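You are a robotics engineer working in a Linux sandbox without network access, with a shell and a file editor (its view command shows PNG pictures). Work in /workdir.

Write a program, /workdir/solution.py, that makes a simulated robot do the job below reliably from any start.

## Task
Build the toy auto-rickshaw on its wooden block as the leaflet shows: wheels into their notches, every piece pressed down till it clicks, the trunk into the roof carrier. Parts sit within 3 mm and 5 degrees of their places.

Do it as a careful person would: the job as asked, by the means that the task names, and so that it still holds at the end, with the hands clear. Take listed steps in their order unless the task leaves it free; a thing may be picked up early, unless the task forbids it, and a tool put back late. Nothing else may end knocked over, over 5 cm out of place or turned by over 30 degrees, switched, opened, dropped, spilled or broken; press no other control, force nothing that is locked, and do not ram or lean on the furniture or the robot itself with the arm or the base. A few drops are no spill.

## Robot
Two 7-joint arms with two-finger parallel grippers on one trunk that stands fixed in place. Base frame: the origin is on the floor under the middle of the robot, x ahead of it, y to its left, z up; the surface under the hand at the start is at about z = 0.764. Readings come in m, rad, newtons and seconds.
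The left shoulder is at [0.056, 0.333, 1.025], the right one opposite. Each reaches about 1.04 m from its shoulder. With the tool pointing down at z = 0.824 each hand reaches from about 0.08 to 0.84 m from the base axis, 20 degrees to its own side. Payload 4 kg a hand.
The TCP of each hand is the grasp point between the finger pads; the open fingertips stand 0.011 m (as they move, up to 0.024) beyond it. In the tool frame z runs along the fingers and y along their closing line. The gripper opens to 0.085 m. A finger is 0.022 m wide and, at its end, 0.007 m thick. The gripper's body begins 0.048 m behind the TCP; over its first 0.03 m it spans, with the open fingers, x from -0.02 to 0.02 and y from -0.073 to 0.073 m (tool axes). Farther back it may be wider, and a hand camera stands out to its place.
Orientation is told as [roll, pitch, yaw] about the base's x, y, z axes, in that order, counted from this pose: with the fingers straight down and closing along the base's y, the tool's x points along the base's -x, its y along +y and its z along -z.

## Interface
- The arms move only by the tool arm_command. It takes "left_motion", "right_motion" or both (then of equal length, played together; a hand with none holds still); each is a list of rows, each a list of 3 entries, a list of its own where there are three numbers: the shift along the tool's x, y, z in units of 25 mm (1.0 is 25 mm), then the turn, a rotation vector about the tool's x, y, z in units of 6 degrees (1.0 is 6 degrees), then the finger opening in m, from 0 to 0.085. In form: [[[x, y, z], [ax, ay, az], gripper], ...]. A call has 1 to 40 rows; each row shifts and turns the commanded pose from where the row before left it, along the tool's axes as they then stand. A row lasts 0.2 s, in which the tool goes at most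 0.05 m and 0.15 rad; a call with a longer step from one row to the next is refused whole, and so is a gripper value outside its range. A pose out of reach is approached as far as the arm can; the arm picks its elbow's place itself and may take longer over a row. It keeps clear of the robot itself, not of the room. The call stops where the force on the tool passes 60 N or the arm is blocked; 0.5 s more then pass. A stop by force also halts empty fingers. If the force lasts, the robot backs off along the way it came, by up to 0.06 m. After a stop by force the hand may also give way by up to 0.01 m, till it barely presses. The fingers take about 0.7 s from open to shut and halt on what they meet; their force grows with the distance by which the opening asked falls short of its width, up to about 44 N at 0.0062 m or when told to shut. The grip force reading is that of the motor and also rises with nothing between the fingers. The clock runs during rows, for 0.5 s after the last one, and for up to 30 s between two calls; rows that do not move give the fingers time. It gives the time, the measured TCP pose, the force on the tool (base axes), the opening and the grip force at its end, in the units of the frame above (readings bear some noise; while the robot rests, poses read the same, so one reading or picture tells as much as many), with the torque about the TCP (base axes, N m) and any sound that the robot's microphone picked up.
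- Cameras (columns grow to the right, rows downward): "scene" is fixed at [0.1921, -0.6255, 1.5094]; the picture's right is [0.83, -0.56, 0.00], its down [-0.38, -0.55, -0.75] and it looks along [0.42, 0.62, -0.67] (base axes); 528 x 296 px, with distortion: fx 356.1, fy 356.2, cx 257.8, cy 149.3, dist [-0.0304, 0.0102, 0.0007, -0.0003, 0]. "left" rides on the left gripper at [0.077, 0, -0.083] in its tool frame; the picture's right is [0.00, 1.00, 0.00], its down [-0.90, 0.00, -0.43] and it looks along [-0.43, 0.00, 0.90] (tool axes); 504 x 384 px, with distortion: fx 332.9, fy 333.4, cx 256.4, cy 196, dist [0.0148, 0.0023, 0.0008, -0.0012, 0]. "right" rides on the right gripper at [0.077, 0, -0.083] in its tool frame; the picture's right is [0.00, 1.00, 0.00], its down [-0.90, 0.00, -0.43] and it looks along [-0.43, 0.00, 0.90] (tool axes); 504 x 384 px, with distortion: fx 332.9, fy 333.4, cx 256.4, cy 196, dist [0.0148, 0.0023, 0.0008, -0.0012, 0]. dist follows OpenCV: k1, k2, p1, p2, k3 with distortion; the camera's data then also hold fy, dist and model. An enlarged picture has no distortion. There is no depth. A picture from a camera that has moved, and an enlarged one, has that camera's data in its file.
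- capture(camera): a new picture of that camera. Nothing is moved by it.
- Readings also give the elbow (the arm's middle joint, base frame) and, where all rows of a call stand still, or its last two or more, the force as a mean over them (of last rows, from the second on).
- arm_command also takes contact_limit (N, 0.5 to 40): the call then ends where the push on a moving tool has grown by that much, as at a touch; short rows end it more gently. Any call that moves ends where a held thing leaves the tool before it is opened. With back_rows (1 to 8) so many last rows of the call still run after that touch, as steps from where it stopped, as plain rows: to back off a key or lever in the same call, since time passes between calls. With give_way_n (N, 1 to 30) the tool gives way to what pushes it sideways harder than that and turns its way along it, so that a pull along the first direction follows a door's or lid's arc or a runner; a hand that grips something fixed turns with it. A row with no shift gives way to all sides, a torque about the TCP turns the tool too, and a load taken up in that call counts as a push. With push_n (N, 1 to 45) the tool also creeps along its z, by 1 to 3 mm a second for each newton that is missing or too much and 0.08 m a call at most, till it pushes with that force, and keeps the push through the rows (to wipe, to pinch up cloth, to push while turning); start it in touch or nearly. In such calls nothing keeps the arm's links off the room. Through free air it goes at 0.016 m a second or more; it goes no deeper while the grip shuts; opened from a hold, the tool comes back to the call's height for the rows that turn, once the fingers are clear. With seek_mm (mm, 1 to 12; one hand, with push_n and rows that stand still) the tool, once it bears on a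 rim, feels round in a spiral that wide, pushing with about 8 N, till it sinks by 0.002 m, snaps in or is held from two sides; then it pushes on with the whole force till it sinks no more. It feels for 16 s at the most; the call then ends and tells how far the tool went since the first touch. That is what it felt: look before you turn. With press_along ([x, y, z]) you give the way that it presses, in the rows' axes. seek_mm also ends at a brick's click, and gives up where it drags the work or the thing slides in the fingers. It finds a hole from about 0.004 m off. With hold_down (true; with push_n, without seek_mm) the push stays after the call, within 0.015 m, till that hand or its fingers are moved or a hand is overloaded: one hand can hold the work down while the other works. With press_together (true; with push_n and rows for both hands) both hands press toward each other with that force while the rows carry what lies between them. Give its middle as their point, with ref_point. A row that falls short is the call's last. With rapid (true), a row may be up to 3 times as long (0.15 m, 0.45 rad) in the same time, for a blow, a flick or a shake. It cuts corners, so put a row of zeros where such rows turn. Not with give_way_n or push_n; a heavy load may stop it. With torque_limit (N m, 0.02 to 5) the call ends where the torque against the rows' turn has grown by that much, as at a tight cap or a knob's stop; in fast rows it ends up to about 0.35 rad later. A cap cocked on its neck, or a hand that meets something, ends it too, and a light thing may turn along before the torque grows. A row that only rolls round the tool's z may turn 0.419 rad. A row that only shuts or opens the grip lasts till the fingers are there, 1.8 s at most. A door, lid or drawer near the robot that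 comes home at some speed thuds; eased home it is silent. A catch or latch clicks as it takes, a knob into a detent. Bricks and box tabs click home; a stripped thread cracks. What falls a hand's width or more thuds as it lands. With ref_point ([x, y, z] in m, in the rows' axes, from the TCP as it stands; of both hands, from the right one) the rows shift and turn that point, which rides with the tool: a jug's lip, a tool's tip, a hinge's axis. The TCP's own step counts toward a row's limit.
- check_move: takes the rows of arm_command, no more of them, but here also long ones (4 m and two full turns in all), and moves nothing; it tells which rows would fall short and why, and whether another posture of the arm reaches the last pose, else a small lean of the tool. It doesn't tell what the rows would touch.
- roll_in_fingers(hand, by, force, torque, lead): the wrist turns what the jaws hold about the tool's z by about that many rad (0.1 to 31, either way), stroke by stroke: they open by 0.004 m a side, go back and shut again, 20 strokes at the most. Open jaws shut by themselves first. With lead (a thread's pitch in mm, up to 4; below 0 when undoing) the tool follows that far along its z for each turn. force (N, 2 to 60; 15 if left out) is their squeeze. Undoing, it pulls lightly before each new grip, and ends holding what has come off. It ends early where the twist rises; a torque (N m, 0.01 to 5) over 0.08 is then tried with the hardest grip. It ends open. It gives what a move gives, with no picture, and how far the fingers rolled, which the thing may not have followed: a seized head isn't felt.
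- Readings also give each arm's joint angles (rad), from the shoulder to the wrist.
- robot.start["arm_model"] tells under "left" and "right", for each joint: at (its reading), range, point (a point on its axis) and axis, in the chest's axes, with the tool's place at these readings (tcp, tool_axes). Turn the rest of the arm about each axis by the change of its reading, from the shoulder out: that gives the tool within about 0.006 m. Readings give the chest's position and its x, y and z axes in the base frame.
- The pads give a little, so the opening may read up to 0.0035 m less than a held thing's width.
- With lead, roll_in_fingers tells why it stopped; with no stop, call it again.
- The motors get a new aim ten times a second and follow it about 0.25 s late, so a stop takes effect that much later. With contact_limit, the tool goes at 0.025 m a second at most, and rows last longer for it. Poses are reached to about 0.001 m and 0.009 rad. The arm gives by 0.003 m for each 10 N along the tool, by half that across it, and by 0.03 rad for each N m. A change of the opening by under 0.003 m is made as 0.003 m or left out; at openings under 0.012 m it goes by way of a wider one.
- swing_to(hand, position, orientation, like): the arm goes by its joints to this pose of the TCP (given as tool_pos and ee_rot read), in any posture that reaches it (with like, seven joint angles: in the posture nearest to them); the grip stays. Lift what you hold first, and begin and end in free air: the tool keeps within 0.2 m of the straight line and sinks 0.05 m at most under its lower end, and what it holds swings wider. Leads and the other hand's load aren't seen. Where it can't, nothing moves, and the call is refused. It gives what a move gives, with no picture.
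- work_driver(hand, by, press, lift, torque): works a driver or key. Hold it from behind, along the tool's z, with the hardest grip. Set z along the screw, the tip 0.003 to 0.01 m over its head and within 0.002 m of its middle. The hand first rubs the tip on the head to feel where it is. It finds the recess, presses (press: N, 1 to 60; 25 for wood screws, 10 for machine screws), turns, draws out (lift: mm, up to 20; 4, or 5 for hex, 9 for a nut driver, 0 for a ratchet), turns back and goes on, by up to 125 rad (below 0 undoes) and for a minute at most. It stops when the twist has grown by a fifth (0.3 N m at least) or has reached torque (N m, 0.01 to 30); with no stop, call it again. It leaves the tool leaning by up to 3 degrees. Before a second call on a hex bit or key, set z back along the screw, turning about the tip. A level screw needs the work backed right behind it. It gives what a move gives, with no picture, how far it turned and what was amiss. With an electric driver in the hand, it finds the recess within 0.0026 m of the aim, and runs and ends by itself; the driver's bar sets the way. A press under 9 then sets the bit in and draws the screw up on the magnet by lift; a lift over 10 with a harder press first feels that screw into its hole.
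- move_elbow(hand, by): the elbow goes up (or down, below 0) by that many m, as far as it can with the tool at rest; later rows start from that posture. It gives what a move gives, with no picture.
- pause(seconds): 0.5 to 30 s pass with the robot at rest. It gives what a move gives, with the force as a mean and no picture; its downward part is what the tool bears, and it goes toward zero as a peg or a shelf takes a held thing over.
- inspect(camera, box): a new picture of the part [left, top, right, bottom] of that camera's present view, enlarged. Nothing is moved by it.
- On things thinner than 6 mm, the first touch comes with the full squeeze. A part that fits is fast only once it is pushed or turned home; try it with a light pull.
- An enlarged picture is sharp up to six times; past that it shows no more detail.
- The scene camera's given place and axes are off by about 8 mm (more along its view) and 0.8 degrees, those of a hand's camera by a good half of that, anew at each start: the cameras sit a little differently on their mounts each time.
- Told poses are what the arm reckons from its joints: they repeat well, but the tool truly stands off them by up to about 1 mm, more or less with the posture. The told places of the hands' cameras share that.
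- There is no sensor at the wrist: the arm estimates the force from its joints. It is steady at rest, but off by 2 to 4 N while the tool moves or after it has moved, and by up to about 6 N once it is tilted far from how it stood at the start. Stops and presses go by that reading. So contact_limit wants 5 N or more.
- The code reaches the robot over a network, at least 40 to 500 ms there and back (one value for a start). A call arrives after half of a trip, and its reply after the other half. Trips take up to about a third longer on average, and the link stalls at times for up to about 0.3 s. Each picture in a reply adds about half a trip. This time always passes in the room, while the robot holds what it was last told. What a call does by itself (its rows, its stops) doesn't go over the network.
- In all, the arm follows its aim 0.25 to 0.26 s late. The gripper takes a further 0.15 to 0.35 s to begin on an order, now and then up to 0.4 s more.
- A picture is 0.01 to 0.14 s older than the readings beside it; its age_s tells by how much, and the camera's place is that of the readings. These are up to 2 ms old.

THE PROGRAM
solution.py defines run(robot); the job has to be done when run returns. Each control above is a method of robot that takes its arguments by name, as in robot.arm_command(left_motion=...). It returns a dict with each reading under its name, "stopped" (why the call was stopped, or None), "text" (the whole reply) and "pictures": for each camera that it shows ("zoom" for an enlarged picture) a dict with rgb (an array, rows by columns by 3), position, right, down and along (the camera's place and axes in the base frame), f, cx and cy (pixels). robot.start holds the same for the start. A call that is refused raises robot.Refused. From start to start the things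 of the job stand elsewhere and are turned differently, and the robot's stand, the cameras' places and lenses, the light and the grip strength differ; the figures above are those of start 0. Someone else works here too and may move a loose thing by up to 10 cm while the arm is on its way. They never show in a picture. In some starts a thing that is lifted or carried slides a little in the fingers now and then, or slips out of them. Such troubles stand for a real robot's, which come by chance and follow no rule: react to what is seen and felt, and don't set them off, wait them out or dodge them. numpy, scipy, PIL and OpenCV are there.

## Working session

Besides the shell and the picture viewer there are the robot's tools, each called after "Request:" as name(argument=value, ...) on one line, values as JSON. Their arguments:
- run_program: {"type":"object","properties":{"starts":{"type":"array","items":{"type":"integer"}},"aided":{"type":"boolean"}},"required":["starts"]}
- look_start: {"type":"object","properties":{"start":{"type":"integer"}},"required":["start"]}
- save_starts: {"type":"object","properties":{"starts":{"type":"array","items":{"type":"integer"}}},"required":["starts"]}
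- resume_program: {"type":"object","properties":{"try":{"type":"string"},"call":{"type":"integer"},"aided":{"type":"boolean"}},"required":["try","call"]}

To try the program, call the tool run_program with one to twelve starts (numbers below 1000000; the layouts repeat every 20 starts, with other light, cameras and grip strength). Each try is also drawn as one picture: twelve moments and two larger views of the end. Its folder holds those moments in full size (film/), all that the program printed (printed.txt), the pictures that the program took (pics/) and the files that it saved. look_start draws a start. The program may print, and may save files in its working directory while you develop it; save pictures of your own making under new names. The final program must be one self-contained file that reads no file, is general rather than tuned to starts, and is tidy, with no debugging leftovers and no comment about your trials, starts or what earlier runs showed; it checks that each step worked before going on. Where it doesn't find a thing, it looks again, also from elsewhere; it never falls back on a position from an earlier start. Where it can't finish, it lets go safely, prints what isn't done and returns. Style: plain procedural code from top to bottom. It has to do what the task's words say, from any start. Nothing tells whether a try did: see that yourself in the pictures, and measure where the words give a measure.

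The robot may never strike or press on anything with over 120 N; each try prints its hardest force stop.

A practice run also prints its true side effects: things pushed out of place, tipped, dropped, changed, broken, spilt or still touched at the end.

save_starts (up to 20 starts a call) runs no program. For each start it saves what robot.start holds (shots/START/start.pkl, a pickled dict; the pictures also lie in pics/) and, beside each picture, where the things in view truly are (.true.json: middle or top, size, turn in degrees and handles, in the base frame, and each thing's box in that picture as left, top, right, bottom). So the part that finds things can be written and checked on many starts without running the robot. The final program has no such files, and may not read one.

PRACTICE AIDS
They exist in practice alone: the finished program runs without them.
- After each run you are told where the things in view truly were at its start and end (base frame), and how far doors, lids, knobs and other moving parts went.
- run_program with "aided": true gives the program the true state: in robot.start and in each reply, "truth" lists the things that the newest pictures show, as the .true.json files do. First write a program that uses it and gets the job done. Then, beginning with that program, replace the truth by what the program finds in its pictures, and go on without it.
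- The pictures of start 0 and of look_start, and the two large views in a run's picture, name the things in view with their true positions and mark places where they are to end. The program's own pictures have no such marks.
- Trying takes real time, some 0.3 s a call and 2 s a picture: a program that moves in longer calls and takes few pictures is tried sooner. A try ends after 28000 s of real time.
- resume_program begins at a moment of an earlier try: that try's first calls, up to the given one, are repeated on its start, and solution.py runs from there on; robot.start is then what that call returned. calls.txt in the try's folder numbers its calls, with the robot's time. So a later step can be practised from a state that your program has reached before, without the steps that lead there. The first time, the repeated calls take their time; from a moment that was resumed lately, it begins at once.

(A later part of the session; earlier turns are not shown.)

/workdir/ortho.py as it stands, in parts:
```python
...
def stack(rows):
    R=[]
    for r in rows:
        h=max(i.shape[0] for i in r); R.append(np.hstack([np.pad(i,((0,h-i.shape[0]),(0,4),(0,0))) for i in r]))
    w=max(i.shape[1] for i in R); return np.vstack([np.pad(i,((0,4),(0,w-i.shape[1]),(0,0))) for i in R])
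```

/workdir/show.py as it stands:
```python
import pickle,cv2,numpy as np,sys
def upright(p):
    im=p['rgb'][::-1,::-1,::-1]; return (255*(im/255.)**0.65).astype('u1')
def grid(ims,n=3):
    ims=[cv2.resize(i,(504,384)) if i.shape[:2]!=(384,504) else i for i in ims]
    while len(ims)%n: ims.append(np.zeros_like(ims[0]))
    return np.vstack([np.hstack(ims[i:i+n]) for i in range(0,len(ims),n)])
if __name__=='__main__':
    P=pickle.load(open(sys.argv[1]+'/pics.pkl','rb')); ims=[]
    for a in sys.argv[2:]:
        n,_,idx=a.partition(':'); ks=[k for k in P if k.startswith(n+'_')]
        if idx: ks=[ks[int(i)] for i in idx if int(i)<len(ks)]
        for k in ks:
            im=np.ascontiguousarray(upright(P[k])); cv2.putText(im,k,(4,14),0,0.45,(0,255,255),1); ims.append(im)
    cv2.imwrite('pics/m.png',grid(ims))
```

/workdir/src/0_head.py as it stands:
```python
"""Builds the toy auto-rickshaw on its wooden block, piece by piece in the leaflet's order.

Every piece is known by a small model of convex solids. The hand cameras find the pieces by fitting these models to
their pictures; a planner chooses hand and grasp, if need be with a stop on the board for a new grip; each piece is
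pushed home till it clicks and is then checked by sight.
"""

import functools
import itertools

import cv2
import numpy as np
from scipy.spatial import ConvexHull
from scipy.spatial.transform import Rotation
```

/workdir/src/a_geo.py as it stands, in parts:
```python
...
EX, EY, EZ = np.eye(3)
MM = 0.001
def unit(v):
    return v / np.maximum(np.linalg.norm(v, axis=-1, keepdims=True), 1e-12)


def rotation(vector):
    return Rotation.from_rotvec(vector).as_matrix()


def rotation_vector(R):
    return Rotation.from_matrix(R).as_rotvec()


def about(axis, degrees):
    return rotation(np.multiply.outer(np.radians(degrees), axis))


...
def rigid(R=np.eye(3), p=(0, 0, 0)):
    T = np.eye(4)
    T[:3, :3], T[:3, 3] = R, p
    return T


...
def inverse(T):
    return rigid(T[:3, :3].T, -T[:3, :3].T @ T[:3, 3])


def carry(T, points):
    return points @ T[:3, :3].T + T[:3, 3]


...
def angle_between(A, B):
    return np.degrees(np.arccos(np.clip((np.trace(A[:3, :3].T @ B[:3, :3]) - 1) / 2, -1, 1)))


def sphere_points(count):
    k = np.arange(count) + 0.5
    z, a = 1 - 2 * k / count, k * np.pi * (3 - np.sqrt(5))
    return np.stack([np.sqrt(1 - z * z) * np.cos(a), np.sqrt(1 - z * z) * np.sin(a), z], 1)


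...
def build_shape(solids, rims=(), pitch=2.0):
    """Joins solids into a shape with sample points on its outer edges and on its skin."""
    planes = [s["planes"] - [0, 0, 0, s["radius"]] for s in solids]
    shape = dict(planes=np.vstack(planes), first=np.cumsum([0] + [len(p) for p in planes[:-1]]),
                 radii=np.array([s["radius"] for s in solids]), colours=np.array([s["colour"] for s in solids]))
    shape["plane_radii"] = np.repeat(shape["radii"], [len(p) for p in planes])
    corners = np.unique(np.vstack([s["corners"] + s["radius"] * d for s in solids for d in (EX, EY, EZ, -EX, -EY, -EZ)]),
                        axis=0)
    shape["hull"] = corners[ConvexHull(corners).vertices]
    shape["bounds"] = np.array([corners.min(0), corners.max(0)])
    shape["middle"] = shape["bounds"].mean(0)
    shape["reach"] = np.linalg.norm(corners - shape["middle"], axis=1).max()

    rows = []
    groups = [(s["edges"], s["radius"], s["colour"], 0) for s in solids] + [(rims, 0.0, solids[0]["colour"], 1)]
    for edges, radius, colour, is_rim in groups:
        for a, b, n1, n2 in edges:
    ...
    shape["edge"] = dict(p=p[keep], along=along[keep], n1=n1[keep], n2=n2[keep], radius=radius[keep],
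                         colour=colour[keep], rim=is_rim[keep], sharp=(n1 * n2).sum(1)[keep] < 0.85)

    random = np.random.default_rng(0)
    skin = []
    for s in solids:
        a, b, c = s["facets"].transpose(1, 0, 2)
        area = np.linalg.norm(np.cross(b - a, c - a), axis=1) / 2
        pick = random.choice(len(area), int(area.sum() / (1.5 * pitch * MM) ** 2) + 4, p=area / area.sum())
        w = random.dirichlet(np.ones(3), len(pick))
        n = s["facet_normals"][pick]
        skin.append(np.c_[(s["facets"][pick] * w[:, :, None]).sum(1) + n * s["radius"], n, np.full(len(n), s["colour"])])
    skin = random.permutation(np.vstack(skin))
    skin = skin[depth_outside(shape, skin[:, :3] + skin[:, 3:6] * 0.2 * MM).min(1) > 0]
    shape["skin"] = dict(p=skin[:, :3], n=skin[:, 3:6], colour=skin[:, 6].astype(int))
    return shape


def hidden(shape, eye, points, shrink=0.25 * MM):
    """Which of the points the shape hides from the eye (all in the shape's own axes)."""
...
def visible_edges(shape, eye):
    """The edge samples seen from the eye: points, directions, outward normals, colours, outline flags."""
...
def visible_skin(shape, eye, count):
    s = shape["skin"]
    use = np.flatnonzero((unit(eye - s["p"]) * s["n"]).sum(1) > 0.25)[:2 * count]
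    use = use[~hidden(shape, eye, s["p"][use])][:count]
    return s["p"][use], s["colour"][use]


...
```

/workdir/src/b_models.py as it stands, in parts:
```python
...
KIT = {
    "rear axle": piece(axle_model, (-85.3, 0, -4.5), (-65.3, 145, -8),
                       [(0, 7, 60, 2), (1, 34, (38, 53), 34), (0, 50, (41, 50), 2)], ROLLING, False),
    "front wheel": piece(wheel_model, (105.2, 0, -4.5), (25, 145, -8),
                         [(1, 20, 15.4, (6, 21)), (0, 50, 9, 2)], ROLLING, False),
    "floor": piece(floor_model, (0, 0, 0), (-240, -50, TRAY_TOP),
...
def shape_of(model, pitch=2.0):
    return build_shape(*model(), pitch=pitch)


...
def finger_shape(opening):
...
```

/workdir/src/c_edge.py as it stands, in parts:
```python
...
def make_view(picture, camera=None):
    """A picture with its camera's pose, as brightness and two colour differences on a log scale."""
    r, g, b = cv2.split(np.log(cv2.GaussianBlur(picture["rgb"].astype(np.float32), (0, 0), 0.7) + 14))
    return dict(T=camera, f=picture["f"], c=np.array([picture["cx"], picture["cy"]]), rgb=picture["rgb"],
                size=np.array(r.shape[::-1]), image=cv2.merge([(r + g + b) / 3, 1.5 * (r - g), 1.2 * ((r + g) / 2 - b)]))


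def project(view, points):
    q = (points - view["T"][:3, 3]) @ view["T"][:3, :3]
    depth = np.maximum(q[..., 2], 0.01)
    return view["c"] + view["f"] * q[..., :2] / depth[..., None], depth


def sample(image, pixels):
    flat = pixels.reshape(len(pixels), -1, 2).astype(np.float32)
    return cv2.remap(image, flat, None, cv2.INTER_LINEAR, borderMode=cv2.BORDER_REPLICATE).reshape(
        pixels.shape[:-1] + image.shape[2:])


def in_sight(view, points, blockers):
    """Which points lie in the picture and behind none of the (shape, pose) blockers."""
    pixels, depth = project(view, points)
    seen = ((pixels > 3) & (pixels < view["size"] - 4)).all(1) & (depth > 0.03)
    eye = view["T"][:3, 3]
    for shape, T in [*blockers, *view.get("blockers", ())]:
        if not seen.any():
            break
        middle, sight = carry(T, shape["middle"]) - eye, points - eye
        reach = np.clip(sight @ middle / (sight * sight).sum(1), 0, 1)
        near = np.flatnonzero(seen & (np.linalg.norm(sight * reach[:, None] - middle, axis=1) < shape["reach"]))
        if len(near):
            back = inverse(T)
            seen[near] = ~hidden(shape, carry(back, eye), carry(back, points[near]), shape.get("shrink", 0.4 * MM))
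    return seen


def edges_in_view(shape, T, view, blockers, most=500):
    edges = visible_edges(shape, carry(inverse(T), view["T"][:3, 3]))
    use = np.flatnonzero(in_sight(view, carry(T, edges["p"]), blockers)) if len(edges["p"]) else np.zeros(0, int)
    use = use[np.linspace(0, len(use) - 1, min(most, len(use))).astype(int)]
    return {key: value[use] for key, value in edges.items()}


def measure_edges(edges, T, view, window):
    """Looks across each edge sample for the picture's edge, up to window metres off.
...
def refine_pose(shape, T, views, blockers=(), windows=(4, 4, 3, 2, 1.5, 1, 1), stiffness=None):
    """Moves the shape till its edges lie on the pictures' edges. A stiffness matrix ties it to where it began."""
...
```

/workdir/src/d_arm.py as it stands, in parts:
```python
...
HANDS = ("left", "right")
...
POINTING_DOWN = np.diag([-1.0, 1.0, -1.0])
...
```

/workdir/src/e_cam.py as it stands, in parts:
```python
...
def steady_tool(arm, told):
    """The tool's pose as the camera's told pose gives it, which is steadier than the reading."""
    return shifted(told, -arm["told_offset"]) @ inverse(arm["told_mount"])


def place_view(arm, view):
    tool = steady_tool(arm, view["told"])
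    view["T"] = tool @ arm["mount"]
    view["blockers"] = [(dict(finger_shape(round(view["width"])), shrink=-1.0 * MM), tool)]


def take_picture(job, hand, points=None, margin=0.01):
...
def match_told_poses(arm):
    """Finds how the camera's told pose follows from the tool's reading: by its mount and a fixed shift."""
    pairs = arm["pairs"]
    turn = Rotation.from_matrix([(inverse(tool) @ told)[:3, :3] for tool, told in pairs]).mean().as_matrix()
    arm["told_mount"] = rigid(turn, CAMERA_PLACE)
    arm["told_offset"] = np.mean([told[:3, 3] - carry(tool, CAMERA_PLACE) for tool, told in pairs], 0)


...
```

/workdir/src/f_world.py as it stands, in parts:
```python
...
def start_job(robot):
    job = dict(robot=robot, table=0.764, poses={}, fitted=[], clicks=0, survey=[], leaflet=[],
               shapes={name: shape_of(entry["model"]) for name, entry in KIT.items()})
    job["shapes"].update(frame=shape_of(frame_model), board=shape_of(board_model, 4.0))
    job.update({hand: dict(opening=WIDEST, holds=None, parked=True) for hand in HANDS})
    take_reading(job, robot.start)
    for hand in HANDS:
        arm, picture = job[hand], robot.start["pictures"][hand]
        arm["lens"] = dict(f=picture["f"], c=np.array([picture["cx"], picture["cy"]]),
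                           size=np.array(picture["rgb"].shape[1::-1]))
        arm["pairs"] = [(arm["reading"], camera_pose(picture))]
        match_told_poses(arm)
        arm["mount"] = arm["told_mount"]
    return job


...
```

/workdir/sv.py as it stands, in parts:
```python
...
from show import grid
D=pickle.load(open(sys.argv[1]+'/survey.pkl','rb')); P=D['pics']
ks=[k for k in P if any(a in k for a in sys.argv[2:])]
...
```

View /workdir/pics/m.png

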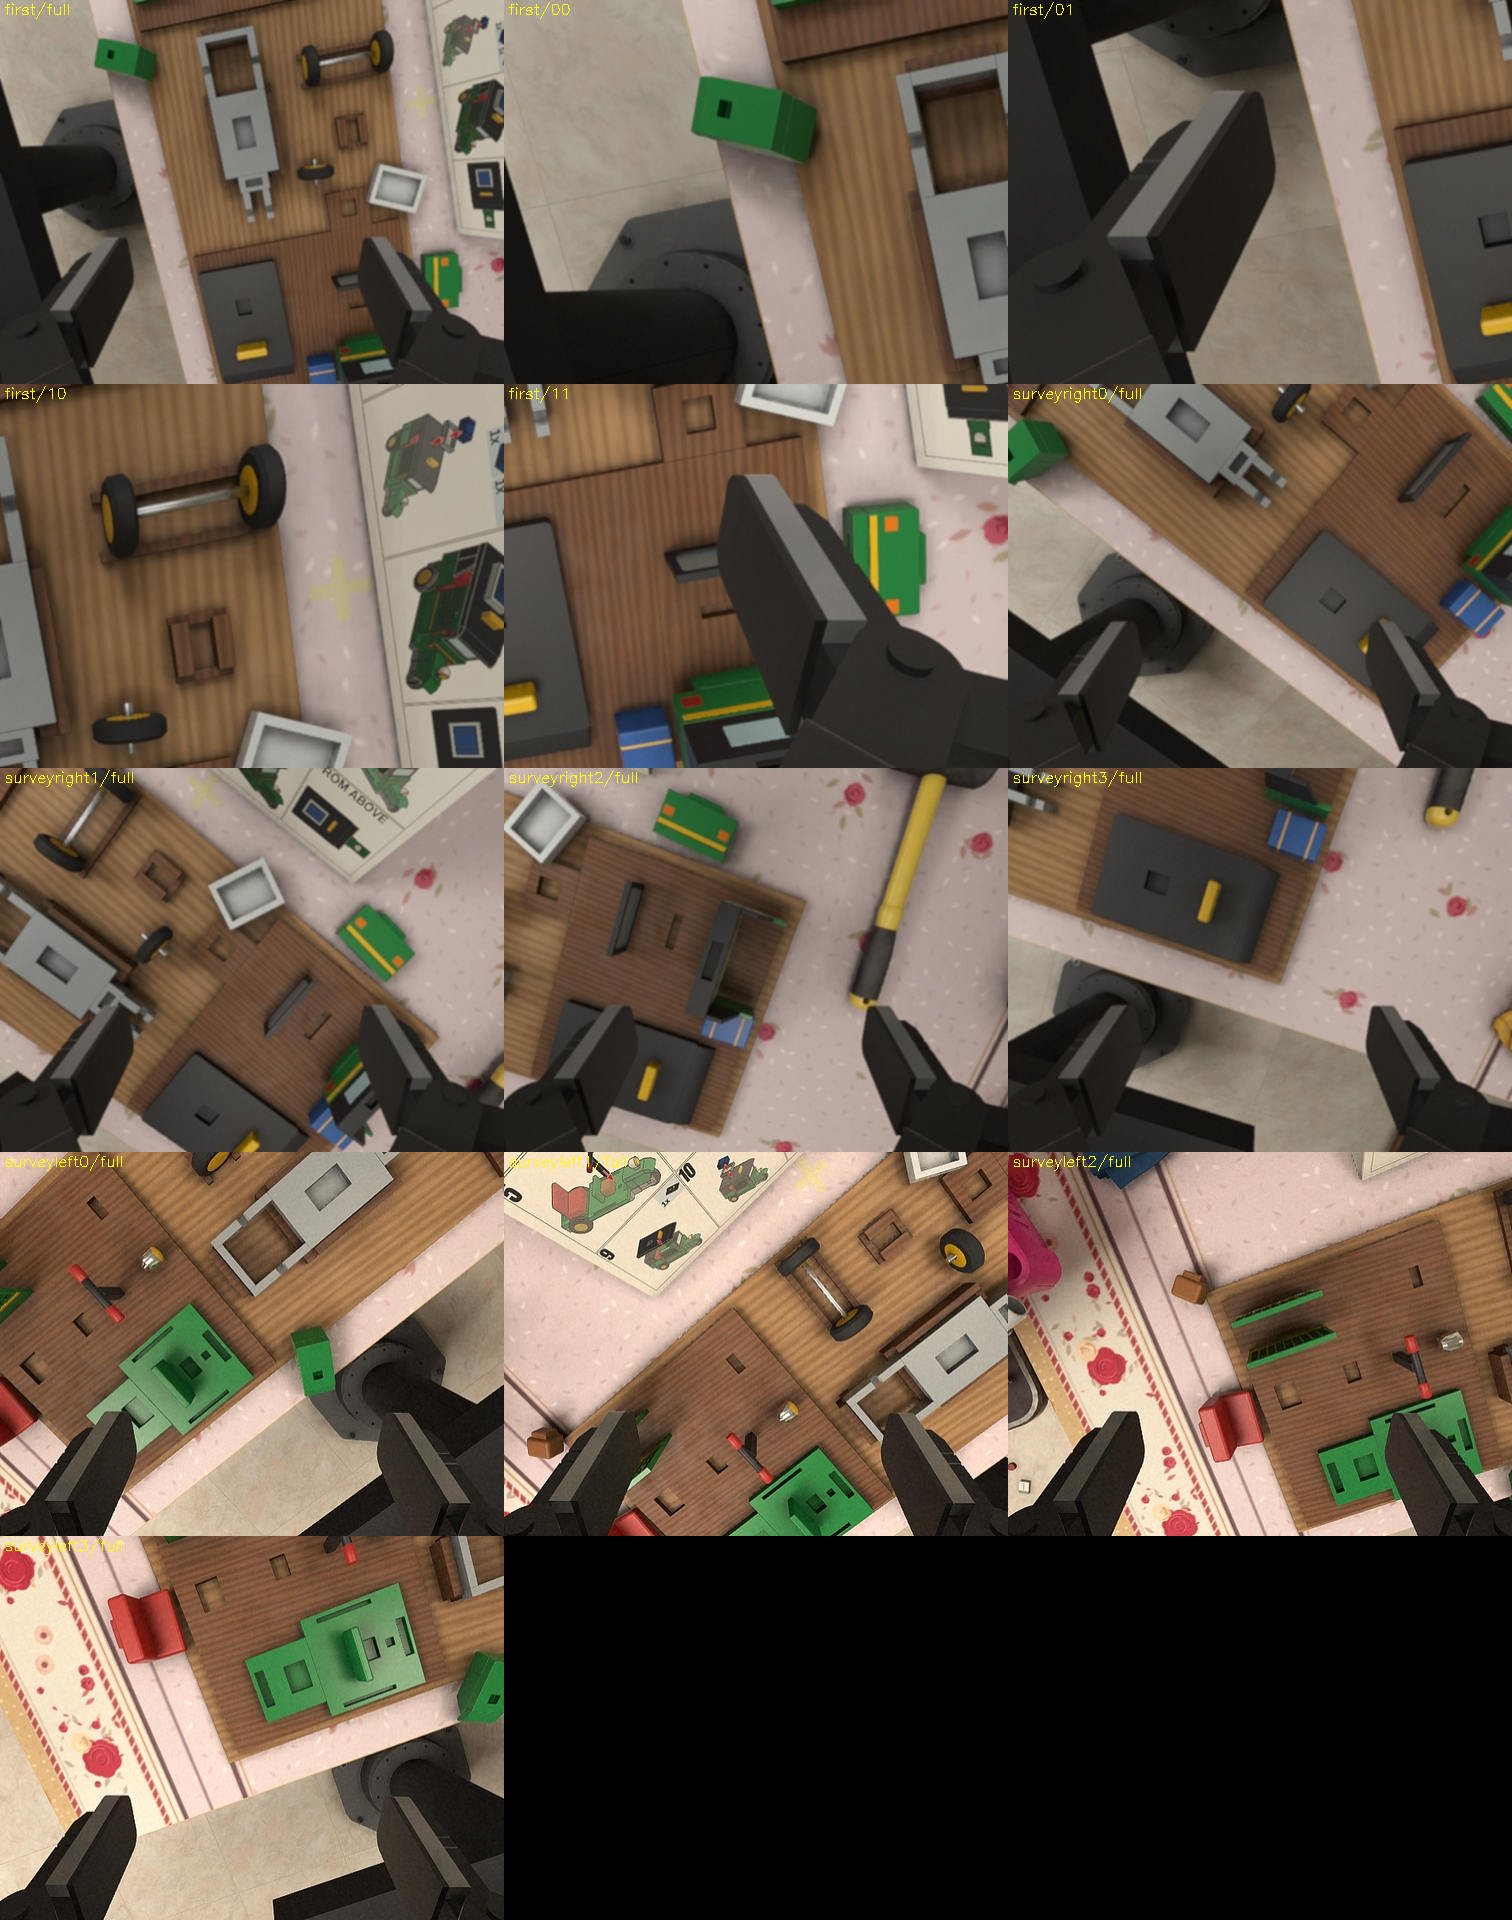

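```bash
cd /workdir && cat > h.py <<'EOF'
# offline harness
import glob,pickle,time,sys,json,os
for _f in sorted(glob.glob('/workdir/src/*.py')): exec(compile(open(_f).read(),_f,'exec'))
from show import grid
np.set_printoptions(precision=2,suppress=True,linewidth=190)
RUNS={int(r.split('start')[1])%20:r for r in glob.glob('/workdir/runs/01[234]_start*') if os.path.exists(r+'/survey.pkl')}
def load(k):
    D=pickle.load(open(RUNS[k]+'/survey.pkl','rb'))
    job=dict(table=0.764,poses={},fitted=[],survey=[],leaflet=[],shapes={n:shape_of(e['model']) for n,e in KIT.items()},F=D['F'])
    job['shapes'].update(frame=shape_of(frame_model),board=shape_of(board_model,4.0))
    V={}
    for h in HANDS:
        arm=job[h]=dict(lens=D['lens'][h],opening=85,holds=None,pairs=[D['start'][h]]+[(p['reading'],p['told']) for p in D['pics'].values() if p['hand']==h])
        match_told_poses(arm); arm['mount']=arm['told_mount']
    if os.path.exists(f'/workdir/cache/cal{k}.pkl'):
        c=pickle.load(open(f'/workdir/cache/cal{k}.pkl','rb'))
        for h in HANDS: job[h]['mount']=c[h]
        job['poses'].update(c['poses'])
    for n,p in D['pics'].items():
        v=dict(make_view(dict(rgb=cv2.imdecode(p['jpg'],1),f=p['f'],cx=p['c'][0],cy=p['c'][1])),hand=p['hand'],told=p['told'],width=min(85,p['width']),name=n)
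        place_view(job[p['hand']],v); V[n]=v
    return job,V
def draw(v,items,blockers=(),gam=0.7):
    im=(255*(v['rgb'][...,::-1]/255.)**gam).astype('u1').copy()
    for sh,T in items:
        e=edges_in_view(sh,T,v,blockers,3000)
        if not len(e['p']): continue
        for (x,y),o in zip(project(v,carry(T,e['p']))[0],e['outline']): cv2.circle(im,(int(x*8),int(y*8)),5,(255,0,255) if o else (255,255,0),-1,cv2.LINE_AA,3)
    return im
TRUTH={}
_n=None
for _l in open('/workdir/tab.txt'):
    if not _l.startswith(' '): _n=_l.strip(); continue
    _a=_l.replace('[',' ').replace(']',' ').replace(',',' ').split()
    TRUTH.setdefault((_n,int(_a[0])),[]).append([float(x) for x in _a[1:11]])
EOF
mkdir -p cache; python - <<'EOF'
from h import *
print(sorted(set(n for n,_ in TRUTH)))
Fs={k:pickle.load(open(RUNS[k]+'/survey.pkl','rb'))['F'] for k in range(20)}
pickle.dump(Fs,open('cache/F.pkl','wb'))
for n in sorted(set(n for n,_ in TRUTH)):
    rows=[]
    for k in range(20):
        for t in TRUTH.get((n,k),[]):
            p=carry(inverse(Fs[k]),np.array(t[:3]))*1000; rows.append((k,*np.round(p).astype(int).tolist(),int(t[6]),int(t[7])))
    from collections import Counter
    c=Counter(r[1:] for r in rows)
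    print(n,[(a,b) for a,b in c.items() if b>2],' '.join('%d:(%d,%d,%d|%d,%d)'%r for r in rows if c[r[1:]]<=2))
EOF
```

```text
['driver seat', 'front cowl', 'front mudguard', 'front wheel', 'grille door', 'passenger seat', 'rear axle', 'rear shell', 'roof carrier', 'toy canopy', 'toy floor', 'toy frame', 'toy handlebar', 'toy headlamp', 'toy trunk', 'toy windscreen']
driver seat [((-295, 65, -17, -90, 0), 8)] 0:(-435,221,-25|49,90) 1:(-443,-12,-25|90,87) 3:(-365,234,-29|-7,90) 6:(-442,113,-25|90,83) 7:(-334,225,-25|0,85) 8:(-407,226,-27|-11,98) 9:(-326,229,-27|-9,68) 11:(-374,64,-17|-1,0) 14:(-440,66,-25|88,90) 15:(-437,-19,-24|72,92) 16:(-446,158,-27|70,68) 19:(-445,-23,-27|81,70)
front cowl [((280, 125, -4, -90, 0), 11)] 0:(269,248,-33|14,90) 3:(296,251,-33|12,90) 5:(306,248,-33|-176,90) 6:(336,230,-28|0,79) 10:(296,243,-33|-3,90) 11:(297,235,-29|1,79) 12:(292,239,-28|0,83) 15:(266,235,-29|0,81) 19:(271,227,-27|0,99)
front mudguard [((-165, 145, -11, -90, 0), 5)] 0:(-123,-138,-22|154,20) 1:(-149,120,-11|104,1) 2:(41,-154,-23|-83,90) 3:(-148,105,-11|57,1) 4:(-146,168,-11|99,1) 6:(-144,131,-12|165,18) 7:(-139,136,-12|34,18) 8:(-132,122,-13|130,16) 9:(-177,191,-11|114,0) 10:(-165,128,-11|130,0) 11:(14,-126,-19|-38,1) 12:(-137,187,-14|-170,15) 15:(-103,-106,-16|136,10) 16:(-151,121,-11|89,2) 18:(-138,201,-14|-167,14)
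front wheel [] 0:(69,84,-8|-4,0) 1:(73,-100,-8|132,11) 2:(-129,108,-8|-22,0) 3:(4,-91,-8|174,0) 4:(19,84,-8|157,0) 5:(44,97,-8|44,0) 6:(19,90,-8|44,0) 7:(4,80,-8|-131,0) 8:(82,243,-24|44,65) 9:(24,98,-8|-12,0) 10:(37,194,-8|177,0) 11:(10,86,-8|134,11) 12:(33,201,-8|4,34) 13:(21,89,-8|-75,0) 14:(52,-105,-8|-176,0) 15:(23,97,-8|8,0) 16:(58,-88,-8|-128,0) 17:(18,-101,-8|20,0) 18:(36,-77,-8|58,0) 19:(45,198,-8|-38,0)
grille door [((-355, 170, 12, -90, 0), 20), ((-355, 130, 12, -90, 0), 20)] 
passenger seat [((-377, 65, -1, -90, 0), 16)] 0:(-451,56,-16|85,80) 4:(-457,21,-9|81,41) 5:(-400,236,-16|0,98) 11:(-439,228,-16|23,79)
rear axle [((-66, 145, -8, -90, 3), 17)] 1:(-16,258,-16|-2,124) 8:(-80,209,-8|179,7) 11:(-137,176,-12|-84,12)
rear shell [((364, 125, 16, -90, 0), 20)] 
roof carrier [((130, 125, -22, -90, 0), 6)] 0:(114,192,-22|156,1) 2:(117,173,-22|167,2) 3:(146,186,-22|-4,3) 4:(100,170,-22|20,2) 5:(85,192,-23|117,0) 6:(141,81,-22|-91,0) 9:(108,194,-23|5,0) 10:(87,91,-22|-63,2) 11:(105,191,-23|-103,0) 12:(144,197,-22|50,2) 14:(113,187,-22|-35,1) 16:(139,199,-22|-165,2) 17:(89,176,-22|-60,2) 18:(195,221,-27|-90,24)
toy canopy [((278, -50, -13, -90, 0), 17)] 6:(291,-57,-13|-15,0) 10:(277,-50,-13|-90,0) 16:(209,-51,-13|-3,0)
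toy floor [((-275, -50, -7, -90, 0), 20)] 
toy frame [] 9:(-3,0,-8|-90,0)
toy handlebar [((-240, 65, 1, -90, 0), 20)] 
toy headlamp [((-184, 65, -16, -90, 0), 18)] 3:(93,73,-22|-109,83) 8:(-443,-44,-32|-31,75)
toy trunk [((375, 45, -12, -90, 0), 11)] 1:(422,-17,-19|-142,19) 3:(430,6,-20|78,18) 6:(426,28,-23|-180,17) 8:(280,50,-12|93,0) 11:(283,45,-12|78,0) 13:(430,14,-23|-173,14) 15:(225,41,-12|89,0) 17:(421,-28,-21|2,28)
toy windscreen [((230, 125, -9, -90, 0), 20)] 
```

```bash
cd /workdir && cat > src/g_scan.py <<'EOF'
# ---------------------------------------------------------------- searching a picture for a shape

EDGE_BINS = 8


@functools.cache
def outlooks(model):
    """What the shape shows toward each of many directions: edge samples and skin samples, with their weights."""
    shape = shape_of(model)
    directions = sphere_points(150)
    count = int(np.clip(shape["reach"] / MM, 50, 120))
    table = []
    for eye in shape["middle"] + 0.4 * directions:
        edges = visible_edges(shape, eye)
        firm = np.flatnonzero(~edges["soft"])
        e = firm[np.linspace(0, len(firm) - 1, count).astype(int)]
        points, colours, area = visible_skin(shape, eye, 40)
        s = np.arange(40) % len(points)
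        table.append((edges["p"][e] - shape["middle"], edges["along"][e], np.where(edges["outline"][e], 1.0, 0.5),
                      points[s] - shape["middle"], colours[s], area))
    return directions, *map(np.array, zip(*table))


def from_above(view, centre, pitch, half):
    """The view as a camera at the same place would show it that looks straight down, round the centre."""
    height = view["T"][2, 3] - centre[2]
    above = dict(T=rigid(POINTING_DOWN, view["T"][:3, 3]), f=height / pitch, c=np.zeros(2), size=np.full(2, 2 * half + 1))
    above["c"] = half - project(above, centre)[0]
    steps = np.arange(-half, half + 1) * pitch
    ground = centre + np.stack(np.broadcast_arrays(-steps, steps[:, None], 0), -1)
    pixels, depth = project(view, ground)
    blur = 0.45 * pitch * view["f"] / np.median(depth)
    image = cv2.GaussianBlur(view["image"], (0, 0), np.sqrt(blur ** 2 - 0.5)) if blur > 0.8 else view["image"]
    above["image"] = sample(image, pixels)
    above["valid"] = ((pixels > 0) & (pixels < view["size"] - 1)).all(2) & (sample(view["free"], pixels) > 0)
    return above


def edge_maps(above):
    """For each direction across an edge: how much such an edge stands out near each pixel."""
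    gx, gy = (cv2.Sobel(above["image"], -1, *d, scale=0.25) for d in ((1, 0), (0, 1)))
    xx, yy, xy = (gx * gx).sum(2), (gy * gy).sum(2), (gx * gy).sum(2)
    angle = np.arctan2(2 * xy, xx - yy) / 2
    strength = (xx + yy) / (xx + yy + 0.25 ** 2) * cv2.erode(above["valid"].astype(np.float32), np.ones((3, 3)))
    maps = []
    for k in range(EDGE_BINS):
        response = (strength * np.cos(angle - k * np.pi / EDGE_BINS) ** 6).astype(np.float32)
        maps.append(cv2.GaussianBlur(response, (0, 0), 1.0) - 0.7 * cv2.GaussianBlur(response, (0, 0), 5.0))
    return np.array(maps)


def gather(maps, layers, pixels, weights, reach):
    """For each hypothesis and each shift up to reach pixels, the weighted sum of the maps at its points."""
    size = maps.shape[1]
    x, y = np.clip(np.round(pixels).astype(int) - reach, 0, size - 2 * reach - 1).transpose(2, 0, 1)
    windows = np.lib.stride_tricks.sliding_window_view(maps, (2 * reach + 1,) * 2, axis=(1, 2))
    total = np.zeros((len(x),) + windows.shape[3:], np.float32)
    for k in range(x.shape[1]):
        total += windows[layers[:, k], y[:, k], x[:, k]] * weights[:, k, None, None].astype(np.float32)
    return total


def scan(model, view, centre, turns, pitch, reach, palette=None):
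    """For each turn of the shape, its best pose within reach pixels of the centre and that pose's merit."""
    shape = shape_of(model)
    directions, points, along, weights, skin, colours, areas = outlooks(model)
    above = from_above(view, centre, pitch, int(1.15 * shape["reach"] / pitch) + reach + 4)
    side = (unit(view["T"][:3, 3] - centre) @ turns @ directions.T).argmax(1)
    points, along, skin = (v[side] @ turns.swapaxes(1, 2) for v in (points, along, skin))
    pixels = project(above, centre + points)[0]
    dx, dy = (project(above, centre + points + along * MM)[0] - pixels).transpose(2, 0, 1)
    layers = np.round(np.arctan2(dx, -dy) / np.pi * EDGE_BINS).astype(int) % EDGE_BINS
    merit = gather(edge_maps(above), layers, pixels, weights[side] / weights[side].sum(1, keepdims=True), reach)
    best = merit.reshape(len(turns), -1).argmax(1)
    y, x = np.subtract(np.unravel_index(best, merit.shape[1:]), reach) * pitch
    poses = np.tile(np.eye(4), (len(turns), 1, 1))
    poses[:, :3, :3] = turns
    poses[:, :3, 3] = centre + np.c_[-x, y, 0 * x] - turns @ shape["middle"]
    return poses, merit.max((1, 2))
EOF
python - <<'EOF'
import re
s=open('/workdir/src/a_geo.py').read()
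s=s.replace('''    s = shape["skin"]
    use = np.flatnonzero((unit(eye - s["p"]) * s["n"]).sum(1) > 0.25)[:2 * count]
    use = use[~hidden(shape, eye, s["p"][use])][:count]
    return s["p"][use], s["colour"][use]''','''    """Skin samples spread evenly over what the eye sees of the shape, their colours and the area seen."""
    s = shape["skin"]
    facing = np.flatnonzero((unit(eye - s["p"]) * s["n"]).sum(1) > s["lot"])
    tried = facing[:2 * count]
    use = tried[~hidden(shape, eye, s["p"][tried])]
    return s["p"][use[:count]], s["colour"][use[:count]], len(facing) * len(use) / max(len(tried), 1) * s["area"]''')
s=s.replace('''    shape["skin"] = dict(p=skin[:, :3], n=skin[:, 3:6], colour=skin[:, 6].astype(int))''','''    shape["skin"] = dict(p=skin[:, :3], n=skin[:, 3:6], colour=skin[:, 6].astype(int), lot=random.random(len(skin)),
                         area=(pitch * MM) ** 2)''')
s=s.replace("int(area.sum() / (1.5 * pitch * MM) ** 2) + 4","int(area.sum() / (pitch * MM) ** 2) + 1")
open('/workdir/src/a_geo.py','w').write(s)
s=open('/workdir/src/e_cam.py').read()
s=s.replace('''    view["blockers"] = [(dict(finger_shape(round(view["width"])), shrink=-1.0 * MM), tool)]
''','''    view["blockers"] = [(dict(finger_shape(round(view["width"])), shrink=-1.0 * MM), tool)]
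    view["free"] = cv2.erode(1 - silhouette(view, view["blockers"]), np.ones((7, 7)))
''')
open('/workdir/src/e_cam.py','w').write(s)
s=open('/workdir/src/c_edge.py').read()
s=s.replace('''def in_sight(''','''def silhouette(view, things):
    """A mask of the pixels that the (shape, pose) things cover."""
    mask = np.zeros(view["size"][::-1], np.uint8)
    for shape, T in things:
        for corners in shape["outlines"]:
            pixels, depth = project(view, carry(T, corners))
            if depth.min() > 0.01:
                cv2.fillConvexPoly(mask, cv2.convexHull(np.round(pixels).astype(np.int32)), 1)
    return mask


def in_sight(''')
open('/workdir/src/c_edge.py','w').write(s)
s=open('/workdir/src/a_geo.py').read()
s=s.replace('''    corners = np.unique(np.vstack([s["corners"] + s["radius"] * d for s in solids for d in (EX, EY, EZ, -EX, -EY, -EZ)]),
                        axis=0)
''','''    shape["outlines"] = [np.unique(np.vstack([s["corners"] + s["radius"] * d for d in (EX, EY, EZ, -EX, -EY, -EZ)]), axis=0)
                         for s in solids]
    corners = np.vstack(shape["outlines"])
''')
open('/workdir/src/a_geo.py','w').write(s)
EOF
cat > t1.py <<'EOF'
from h import *
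t=time.time(); outlooks(frame_model); print('outlooks',time.time()-t)
for k in range(20):
    job,V=load(k); v=V['first/full']; t=time.time()
    turns=about(EZ,np.arange(0,360,3))
    poses,m=scan(frame_model,v,np.array([0.55,0,0.797]),turns,3*MM,55)
    o=np.argsort(-m); D=inverse(job['F'])@poses[o[0]]
    far=[i for i in o if angle_between(poses[i],poses[o[0]])>20][0]
    print(k,D[:3,3]*1000,round(angle_between(D,np.eye(4))),m[o[0]].round(3),m[far].round(3),round(angle_between(poses[far],poses[o[0]])),'%.1fs'%(time.time()-t))
EOF
python t1.py
```

```text
outlooks 0.5428504943847656
0 [-9.45 -2.    0.  ] 0 0.355 0.172 180 0.2s
1 [ 4.55 -1.    0.  ] 0 0.343 0.171 177 0.2s
2 [-7.45 -4.    0.  ] 0 0.273 0.142 180 0.2s
3 [1.55 3.   0.  ] 0 0.359 0.171 180 0.2s
4 [-3.45  1.    0.  ] 0 0.327 0.172 177 0.2s
5 [4.55 0.   0.  ] 0 0.328 0.163 177 0.2s
6 [ 1.55 -2.    0.  ] 0 0.337 0.164 177 0.2s
7 [ 0.55 -2.    0.  ] 0 0.339 0.155 180 0.2s
8 [-4.45  4.    0.  ] 0 0.289 0.149 180 0.2s
9 [-1.45 -5.    0.  ] 0 0.344 0.174 180 0.2s
10 [-1.45 -5.    0.  ] 0 0.353 0.174 180 0.2s
11 [0.55 1.   0.  ] 0 0.367 0.177 180 0.2s
12 [2.55 0.   0.  ] 0 0.358 0.183 180 0.2s
13 [-7.45  2.    0.  ] 0 0.276 0.163 174 0.2s
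14 [-3.45  2.    0.  ] 0 0.348 0.157 177 0.2s
15 [4.55 4.   0.  ] 0 0.334 0.163 180 0.2s
16 [ 5.55 -7.    0.  ] 0 0.352 0.18 177 0.2s
17 [-1.45 -1.    0.  ] 0 0.325 0.162 177 0.2s
18 [-1.45  1.    0.  ] 0 0.292 0.153 180 0.2s
19 [ 1.55 -5.    0.  ] 0 0.3 0.154 180 0.2s
```

```bash
cd /workdir && cat > src/h_cal.py <<'EOF'
# ---------------------------------------------------------------- finding the frame and calibrating the cameras on it

def edge_agreement(shape, T, view, blockers):
    """The share of the shape's visible edges that the picture bears out, and their number."""
    edges = edges_in_view(shape, T, view, blockers, 300)
    if len(edges["p"]) < 8:
        return 0.0, 0
    _, _, gap, strength, scale = measure_edges(edges, T, view, 2 * MM)
    hit = strength * np.exp(-0.5 * (gap / np.maximum(0.5 * MM, 0.8 / scale)) ** 2)
    return hit.sum() / np.where(edges["soft"], 0.15, 1.0).sum(), len(hit)


def fit_frame(job, view, T):
    """The frame's pose as this one view shows it, starting from a pose some millimetres off, or None."""
    shape = job["shapes"]["frame"]
    turns = about(EZ, np.arange(-4, 4.1, 1)) @ T[:3, :3]
    poses, merit = scan(frame_model, view, carry(T, shape["middle"]), turns, 1.5 * MM, 14)
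    T = poses[merit.argmax()]
    for windows in ((3, 3, 2, 2), (1.5, 1.5, 1, 1, 1, 1)):
        T = refine_pose(shape, T, [view], [(job["shapes"]["board"], T)], windows)
    share, count = edge_agreement(shape, T, view, [(job["shapes"]["board"], T)])
    return T if share > 0.3 and count > 150 else None


def calibrate(job, sightings):
    """Solves for the frame's pose and the cameras' true mounts from (view, pose of the frame in it) sightings."""
    shape, start = job["shapes"]["frame"], sightings[0][1]
    marks = []
    for view, T in sightings:
        points = edges_in_view(shape, T, view, [], 60)["p"]
        marks.append((view["hand"], steady_tool(job[view["hand"]], view["told"]), points,
                      carry(inverse(view["T"]) @ T, points)))

    def unpack(x):
        return (start @ rigid(rotation(x[3:6]), x[:3]),
                {hand: job[hand]["told_mount"] @ rigid(rotation(y[3:]), y[:3]) for hand, y in zip(HANDS, (x[6:12], x[12:]))})

    def misses(x):
        frame, mounts = unpack(x)
        result = [x[6:] / np.tile(np.repeat([0.006, 0.01], 3), 2)]
        for hand, tool, points, seen in marks:
            q = carry(inverse(tool @ mounts[hand]) @ frame, points)
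            result.append((q[:, :2] * seen[:, 2:] / q[:, 2:] - seen[:, :2]).ravel() / MM)
        return np.concatenate(result)

    fit = least_squares(misses, np.zeros(18), loss="soft_l1", f_scale=0.5, x_scale=0.001)
    job["poses"]["frame"], mounts = unpack(fit.x)
    for hand in HANDS:
        job[hand]["mount"] = mounts[hand]
    return np.median(np.abs(fit.fun[12:]))
EOF
sed -i 's/^from scipy.spatial import ConvexHull/from scipy.optimize import least_squares\nfrom scipy.spatial import ConvexHull/' src/0_head.py
cat > t2.py <<'EOF'
from h import *
for f in glob.glob('cache/cal*.pkl'): os.remove(f)
for k in range(20):
    job,V=load(k); v=V['first/full']; t=time.time()
    poses,m=scan(frame_model,v,np.array([0.55,0,0.797]),about(EZ,np.arange(0,360,3)),3*MM,55)
    T=poses[m.argmax()]; S=[];q=[]
    for n,v in V.items():
        if n.startswith('cal'):
            U=fit_frame(job,v,T)
            if U is not None: S.append((v,U)); q.append(edge_agreement(job['shapes']['frame'],U,v,[(job['shapes']['board'],U)])[0])
            else: q.append(-1)
    r=calibrate(job,S); F=job['poses']['frame']; D=inverse(job['F'])@F
    job['poses']['board']=F
    print(k,np.array(q),'res %.2f'%r,D[:3,3]*1000,np.degrees(rotation_vector(D[:3,:3])),*[(inverse(job[h]['told_mount'])@job[h]['mount'])[:3,3]*1000 for h in HANDS],'%.1fs'%(time.time()-t))
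    pickle.dump(dict(poses=job['poses'],**{h:job[h]['mount'] for h in HANDS}),open(f'cache/cal{k}.pkl','wb'))
EOF
python t2.py
```

```text
0 [0.71 0.73 0.56 0.59 0.72 0.84 0.9  0.93 0.81 0.84] res 0.19 [-0.74  0.25  0.26] [-0.12  0.16  0.13] [-0.23  0.41  1.8 ] [ 5.4   7.   -4.16] 2.1s
1 [0.77 0.82 0.85 0.88 0.85 0.83 0.88 0.91 0.81] res 0.12 [0.39 0.04 0.08] [ 0.18 -0.13  0.11] [0.33 2.12 3.62] [2.88 0.27 1.66] 1.4s
2 [0.81 0.62 0.9  0.91 0.8  0.86 0.89 0.85 0.84] res 0.17 [ 0.03  0.09 -0.45] [-0.12 -0.12  0.17] [-1.82  0.06  4.34] [4.47 7.02 6.51] 1.5s
3 [0.8  0.84 0.86 0.87 0.77 0.84 0.86 0.93 0.53 0.78] res 0.31 [-0.22  0.34  1.04] [0.37 0.12 0.4 ] [1.04 5.56 4.97] [-4.19 -0.67 -3.  ] 1.1s
4 [0.68 0.76 0.77 0.81 0.76 0.78 0.81 0.87 0.8 ] res 0.13 [-0.26 -0.05 -0.05] [ 0.18  0.12 -0.59] [-1.44  4.61 -3.5 ] [4.81 5.21 4.27] 1.1s
5 [0.77 0.77 0.85 0.88 0.77 0.74 0.8  0.81 0.75 0.75] res 0.45 [ 0.61  0.5  -1.99] [-0.41 -0.37  0.61] [ 1.89  0.78 -2.93] [-1.96 -2.95 -1.98] 1.1s
6 [0.81 0.84 0.9  0.89 0.88 0.84 0.57 0.67 0.81 0.78] res 0.19 [ 0.04 -0.24 -0.28] [0.03 0.04 0.33] [ 4.96 -2.    4.53] [-1.38  1.39 -2.77] 1.1s
7 [0.78 0.81 0.85 0.87 0.79 0.81 0.88 0.89 0.78 0.81] res 0.10 [-0.24  0.13  0.14] [ 0.19 -0.01 -0.05] [ 3.33 -1.29 -0.61] [2.32 0.03 5.65] 1.2s
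8 [0.79 0.85 0.88 0.9  0.81 0.81 0.89 0.92 0.88 0.87] res 0.20 [-0.17  0.23 -0.17] [ 0.06  0.11 -0.12] [-1.65 -2.73 -3.57] [-5.96  0.24  4.49] 1.1s
9 [0.68 0.72 0.75 0.75 0.77 0.81 0.56 0.91 0.81 0.81] res 0.26 [-0.33 -0.46  0.51] [-0.02 -0.14  0.74] [ 0.8  -7.24  0.88] [ 3.18 -0.58 -2.2 ] 1.3s
10 [0.72 0.78 0.84 0.85 0.79 0.85 0.66 0.63 0.81 0.71] res 0.21 [-0.14  0.28  0.56] [-0.04 -0.02  0.07] [-2.52  4.48 -6.81] [ 1.64 -1.23 -2.02] 1.1s
11 [0.77 0.82 0.88 0.87 0.78 0.79 0.83 0.87 0.61 0.77] res 0.21 [-0.09  0.16  0.07] [ 0.21 -0.16  0.85] [ 0.85 -2.59 -5.37] [-2.8  -1.23 -3.96] 1.1s
12 [0.78 0.86 0.89 0.91 0.78 0.8  0.88 0.87 0.79 0.8 ] res 0.20 [ 0.17 -0.07  0.46] [-0.02 -0.01 -0.4 ] [-1.97  0.18 -0.33] [-2.69 -0.27  4.47] 1.1s
13 [0.74 0.78 0.88 0.88 0.68 0.78 0.82 0.8  0.77] res 0.13 [-0.43 -0.39 -0.19] [ 0.01  0.11 -0.11] [-0.08 -5.09 -3.15] [-1.53  2.51  0.95] 1.0s
14 [0.79 0.81 0.89 0.91 0.85 0.55 0.61 0.6  0.67 0.54] res 0.50 [-0.08 -0.55  2.44] [-0.32  0.25 -0.99] [ -4.16  -2.37 -10.24] [4.15 1.98 4.61] 1.1s
15 [0.43 0.43 0.92 0.65 0.83 0.83 0.92 0.93 0.83 0.83] res 0.27 [ 0.27  0.42 -0.33] [-0.05 -0.11 -0.05] [-1.59 -2.03  3.71] [-12.36  -2.55  -9.14] 1.1s
16 [0.85 0.84 0.9  0.87 0.88 0.77 0.79 0.85 0.77] res 0.12 [ 0.53  0.03 -0.  ] [ 0.19 -0.11  0.04] [-1.06 -4.98  6.02] [-0.04 -3.5   1.45] 1.0s
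17 [0.78 0.62 0.85 0.87 0.84 0.74 0.79 0.67 0.58] res 0.23 [-1.03  0.02  0.51] [ 0.4 -0.2  0.5] [-1.22 -4.76 -7.61] [2.39 1.87 7.07] 1.0s
18 [0.75 0.82 0.86 0.88 0.78 0.69 0.81 0.82 0.79 0.74] res 0.20 [-0.57  1.15 -1.21] [ 0.01 -0.1   0.56] [3.83 1.38 3.1 ] [-0.29  0.52  2.65] 1.1s
19 [0.79 0.84 0.89 0.91 0.82 0.81 0.88 0.92 0.87 0.85] res 0.21 [-0.01  0.01 -0.53] [ 0.04 -0.11  0.41] [ 0.72 -0.14  0.74] [ 0.79 -3.41 -4.03] 1.1s
```

```bash
cd /workdir && cat > t2.py <<'EOF'
from h import *
for f in glob.glob('cache/cal*.pkl'): os.remove(f)
for k in range(20):
    job,V=load(k); v=V['first/full']; t=time.time()
    poses,m=scan(frame_model,v,np.array([0.55,0,0.797]),about(EZ,np.arange(0,360,3)),3*MM,55)
    T=poses[m.argmax()]; S=[];q=[]
    for n,v in V.items():
        if n.startswith('cal'):
            U=fit_frame(job,v,T)
            if U is not None: S.append((v,U))
    r=calibrate(job,S); sh=job['shapes']['frame']
    for it in range(3):
        F=job['poses']['frame']; bl=[(job['shapes']['board'],F)]
        for v,_ in S: place_view(job[v['hand']],v)
        S=[(v,refine_pose(sh,F,[v],bl,(2,1.5,1,1,1,1))) for v,_ in S]
        r=calibrate(job,S)
    q=[edge_agreement(sh,U,v,bl)[0] for v,U in S]
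    F=job['poses']['frame']; D=inverse(job['F'])@F
    job['poses']['board']=F
    print(k,np.array(q),'res %.2f'%r,D[:3,3]*1000,np.degrees(rotation_vector(D[:3,:3])),*[(inverse(job[h]['told_mount'])@job[h]['mount'])[:3,3]*1000 for h in HANDS],'%.1fs'%(time.time()-t))
    pickle.dump(dict(poses=job['poses'],**{h:job[h]['mount'] for h in HANDS}),open(f'cache/cal{k}.pkl','wb'))
EOF
python t2.py
```

```text
0 [0.71 0.72 0.8  0.79 0.75 0.84 0.9  0.93 0.83 0.87] res 0.16 [-0.49  0.27 -0.11] [0.13 0.02 0.18] [-0.51  0.93  2.17] [ 3.14  5.84 -5.77] 3.1s
1 [0.77 0.82 0.85 0.88 0.86 0.83 0.89 0.91 0.81] res 0.12 [0.38 0.04 0.08] [ 0.17 -0.14  0.11] [0.35 2.2  3.61] [2.88 0.26 1.66] 2.4s
2 [0.81 0.79 0.9  0.91 0.8  0.86 0.89 0.85 0.84] res 0.15 [-0.04  0.19 -0.08] [ 0.03  0.08 -0.33] [-1.66 -0.4   4.08] [3.5  4.07 6.51] 2.4s
3 [0.8  0.83 0.87 0.87 0.77 0.84 0.86 0.92 0.85 0.78] res 0.24 [-0.26  0.51  0.08] [0.28 0.12 0.46] [-0.2   3.61  5.67] [-4.08 -0.97 -2.25] 2.6s
4 [0.68 0.75 0.77 0.81 0.76 0.78 0.81 0.87 0.8 ] res 0.12 [-0.25 -0.05 -0.05] [ 0.2   0.11 -0.55] [-1.43  4.68 -3.5 ] [4.71 5.16 4.26] 2.4s
5 [0.77 0.78 0.86 0.88 0.76 0.74 0.8  0.83 0.75 0.75] res 0.45 [ 0.62  0.49 -1.98] [-0.36 -0.37  0.61] [ 1.9   0.85 -2.93] [-1.96 -3.06 -2.01] 2.6s
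6 [0.81 0.84 0.9  0.9  0.84 0.84 0.89 0.91 0.81 0.78] res 0.10 [ 0.22 -0.42 -0.17] [-0.02 -0.   -0.11] [ 4.2  -2.1   5.22] [-1.16  2.29 -2.67] 2.7s
7 [0.78 0.82 0.85 0.87 0.79 0.81 0.88 0.89 0.77 0.81] res 0.10 [-0.25  0.13  0.14] [ 0.16 -0.03 -0.07] [ 3.35 -1.21 -0.6 ] [2.1  0.06 5.72] 2.7s
8 [0.79 0.83 0.88 0.9  0.81 0.81 0.9  0.92 0.88 0.85] res 0.21 [-0.17  0.23 -0.17] [ 0.07  0.11 -0.13] [-1.64 -2.74 -3.55] [-5.94  0.2   4.51] 2.5s
9 [0.68 0.71 0.76 0.74 0.77 0.81 0.88 0.9  0.86 0.81] res 0.19 [-0.22 -0.47  0.3 ] [ 0.06 -0.01  0.54] [ 0.91 -7.57  1.49] [ 3.75 -0.75 -2.13] 2.6s
10 [0.72 0.78 0.84 0.85 0.79 0.85 0.87 0.91 0.81 0.81] res 0.20 [-0.23  0.21  0.4 ] [-0.01  0.07 -0.61] [-3.81  2.77 -7.7 ] [ 2.53 -0.43 -1.72] 2.4s
11 [0.77 0.83 0.88 0.87 0.78 0.79 0.83 0.86 0.77 0.79] res 0.17 [-0.09  0.32 -0.52] [ 0.02  0.09 -0.02] [ 2.12 -1.6  -5.2 ] [-1.25 -0.27 -3.29] 2.0s
12 [0.78 0.86 0.89 0.91 0.78 0.8  0.88 0.88 0.79 0.83] res 0.20 [ 0.17 -0.07  0.45] [-0.01 -0.01 -0.4 ] [-1.94  0.23 -0.33] [-2.68 -0.27  4.48] 2.1s
13 [0.74 0.78 0.88 0.88 0.68 0.79 0.82 0.8  0.75] res 0.12 [-0.43 -0.39 -0.2 ] [ 0.01  0.11 -0.1 ] [-0.12 -5.04 -3.13] [-1.52  2.5   0.97] 2.3s
14 [0.79 0.81 0.88 0.9  0.85 0.76 0.7  0.4  0.82 0.79] res 0.30 [-0.38 -0.48  1.37] [-0.28  0.01 -0.25] [ -1.09  -1.63 -12.58] [2.29 0.81 5.23] 2.6s
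15 [0.83 0.83 0.92 0.92 0.87 0.83 0.91 0.93 0.88 0.83] res 0.12 [-0.22  0.52  0.21] [ 0.13  0.02 -0.03] [-1.32 -2.24  3.2 ] [ -7.56  -1.12 -12.  ] 2.3s
16 [0.85 0.84 0.9  0.87 0.87 0.77 0.79 0.86 0.78] res 0.12 [0.54 0.03 0.  ] [ 0.19 -0.11  0.06] [-0.97 -4.94  6.03] [-0.02 -3.53  1.48] 1.9s
17 [0.78 0.82 0.85 0.87 0.84 0.74 0.79 0.83 0.73] res 0.11 [-0.83  0.24 -0.4 ] [ 0.17  0.15 -0.12] [ 1.85 -1.76 -8.39] [2.76 1.7  8.21] 2.5s
18 [0.75 0.82 0.86 0.88 0.83 0.69 0.81 0.82 0.79 0.74] res 0.20 [-0.57  1.15 -1.21] [ 0.01 -0.1   0.58] [3.8  1.36 3.07] [-0.31  0.5   2.66] 2.9s
19 [0.79 0.82 0.88 0.9  0.84 0.81 0.89 0.91 0.87 0.85] res 0.22 [-0.    0.01 -0.53] [ 0.07 -0.11  0.4 ] [ 0.71 -0.17  0.74] [ 0.77 -3.4  -4.04] 2.9s
```

```bash
cd /workdir && cat > t3.py <<'EOF'
from h import *
ims=[]
for k,n in ((5,'surveyleft3/01'),(5,'surveyleft3/11'),(14,'surveyleft1/01'),(7,'surveyleft1/01'),(7,'surveyleft1/11'),(7,'surveyright2/11')):
    job,V=load(k); v=V[n]; tool=v['blockers'][0][1]; v['blockers']=[]
    ims.append(draw(v,[(finger_shape(85),tool)],gam=0.5))
cv2.imwrite('pics/m.png',grid(ims))
EOF
python t3.py
```

```text
(no output)
```

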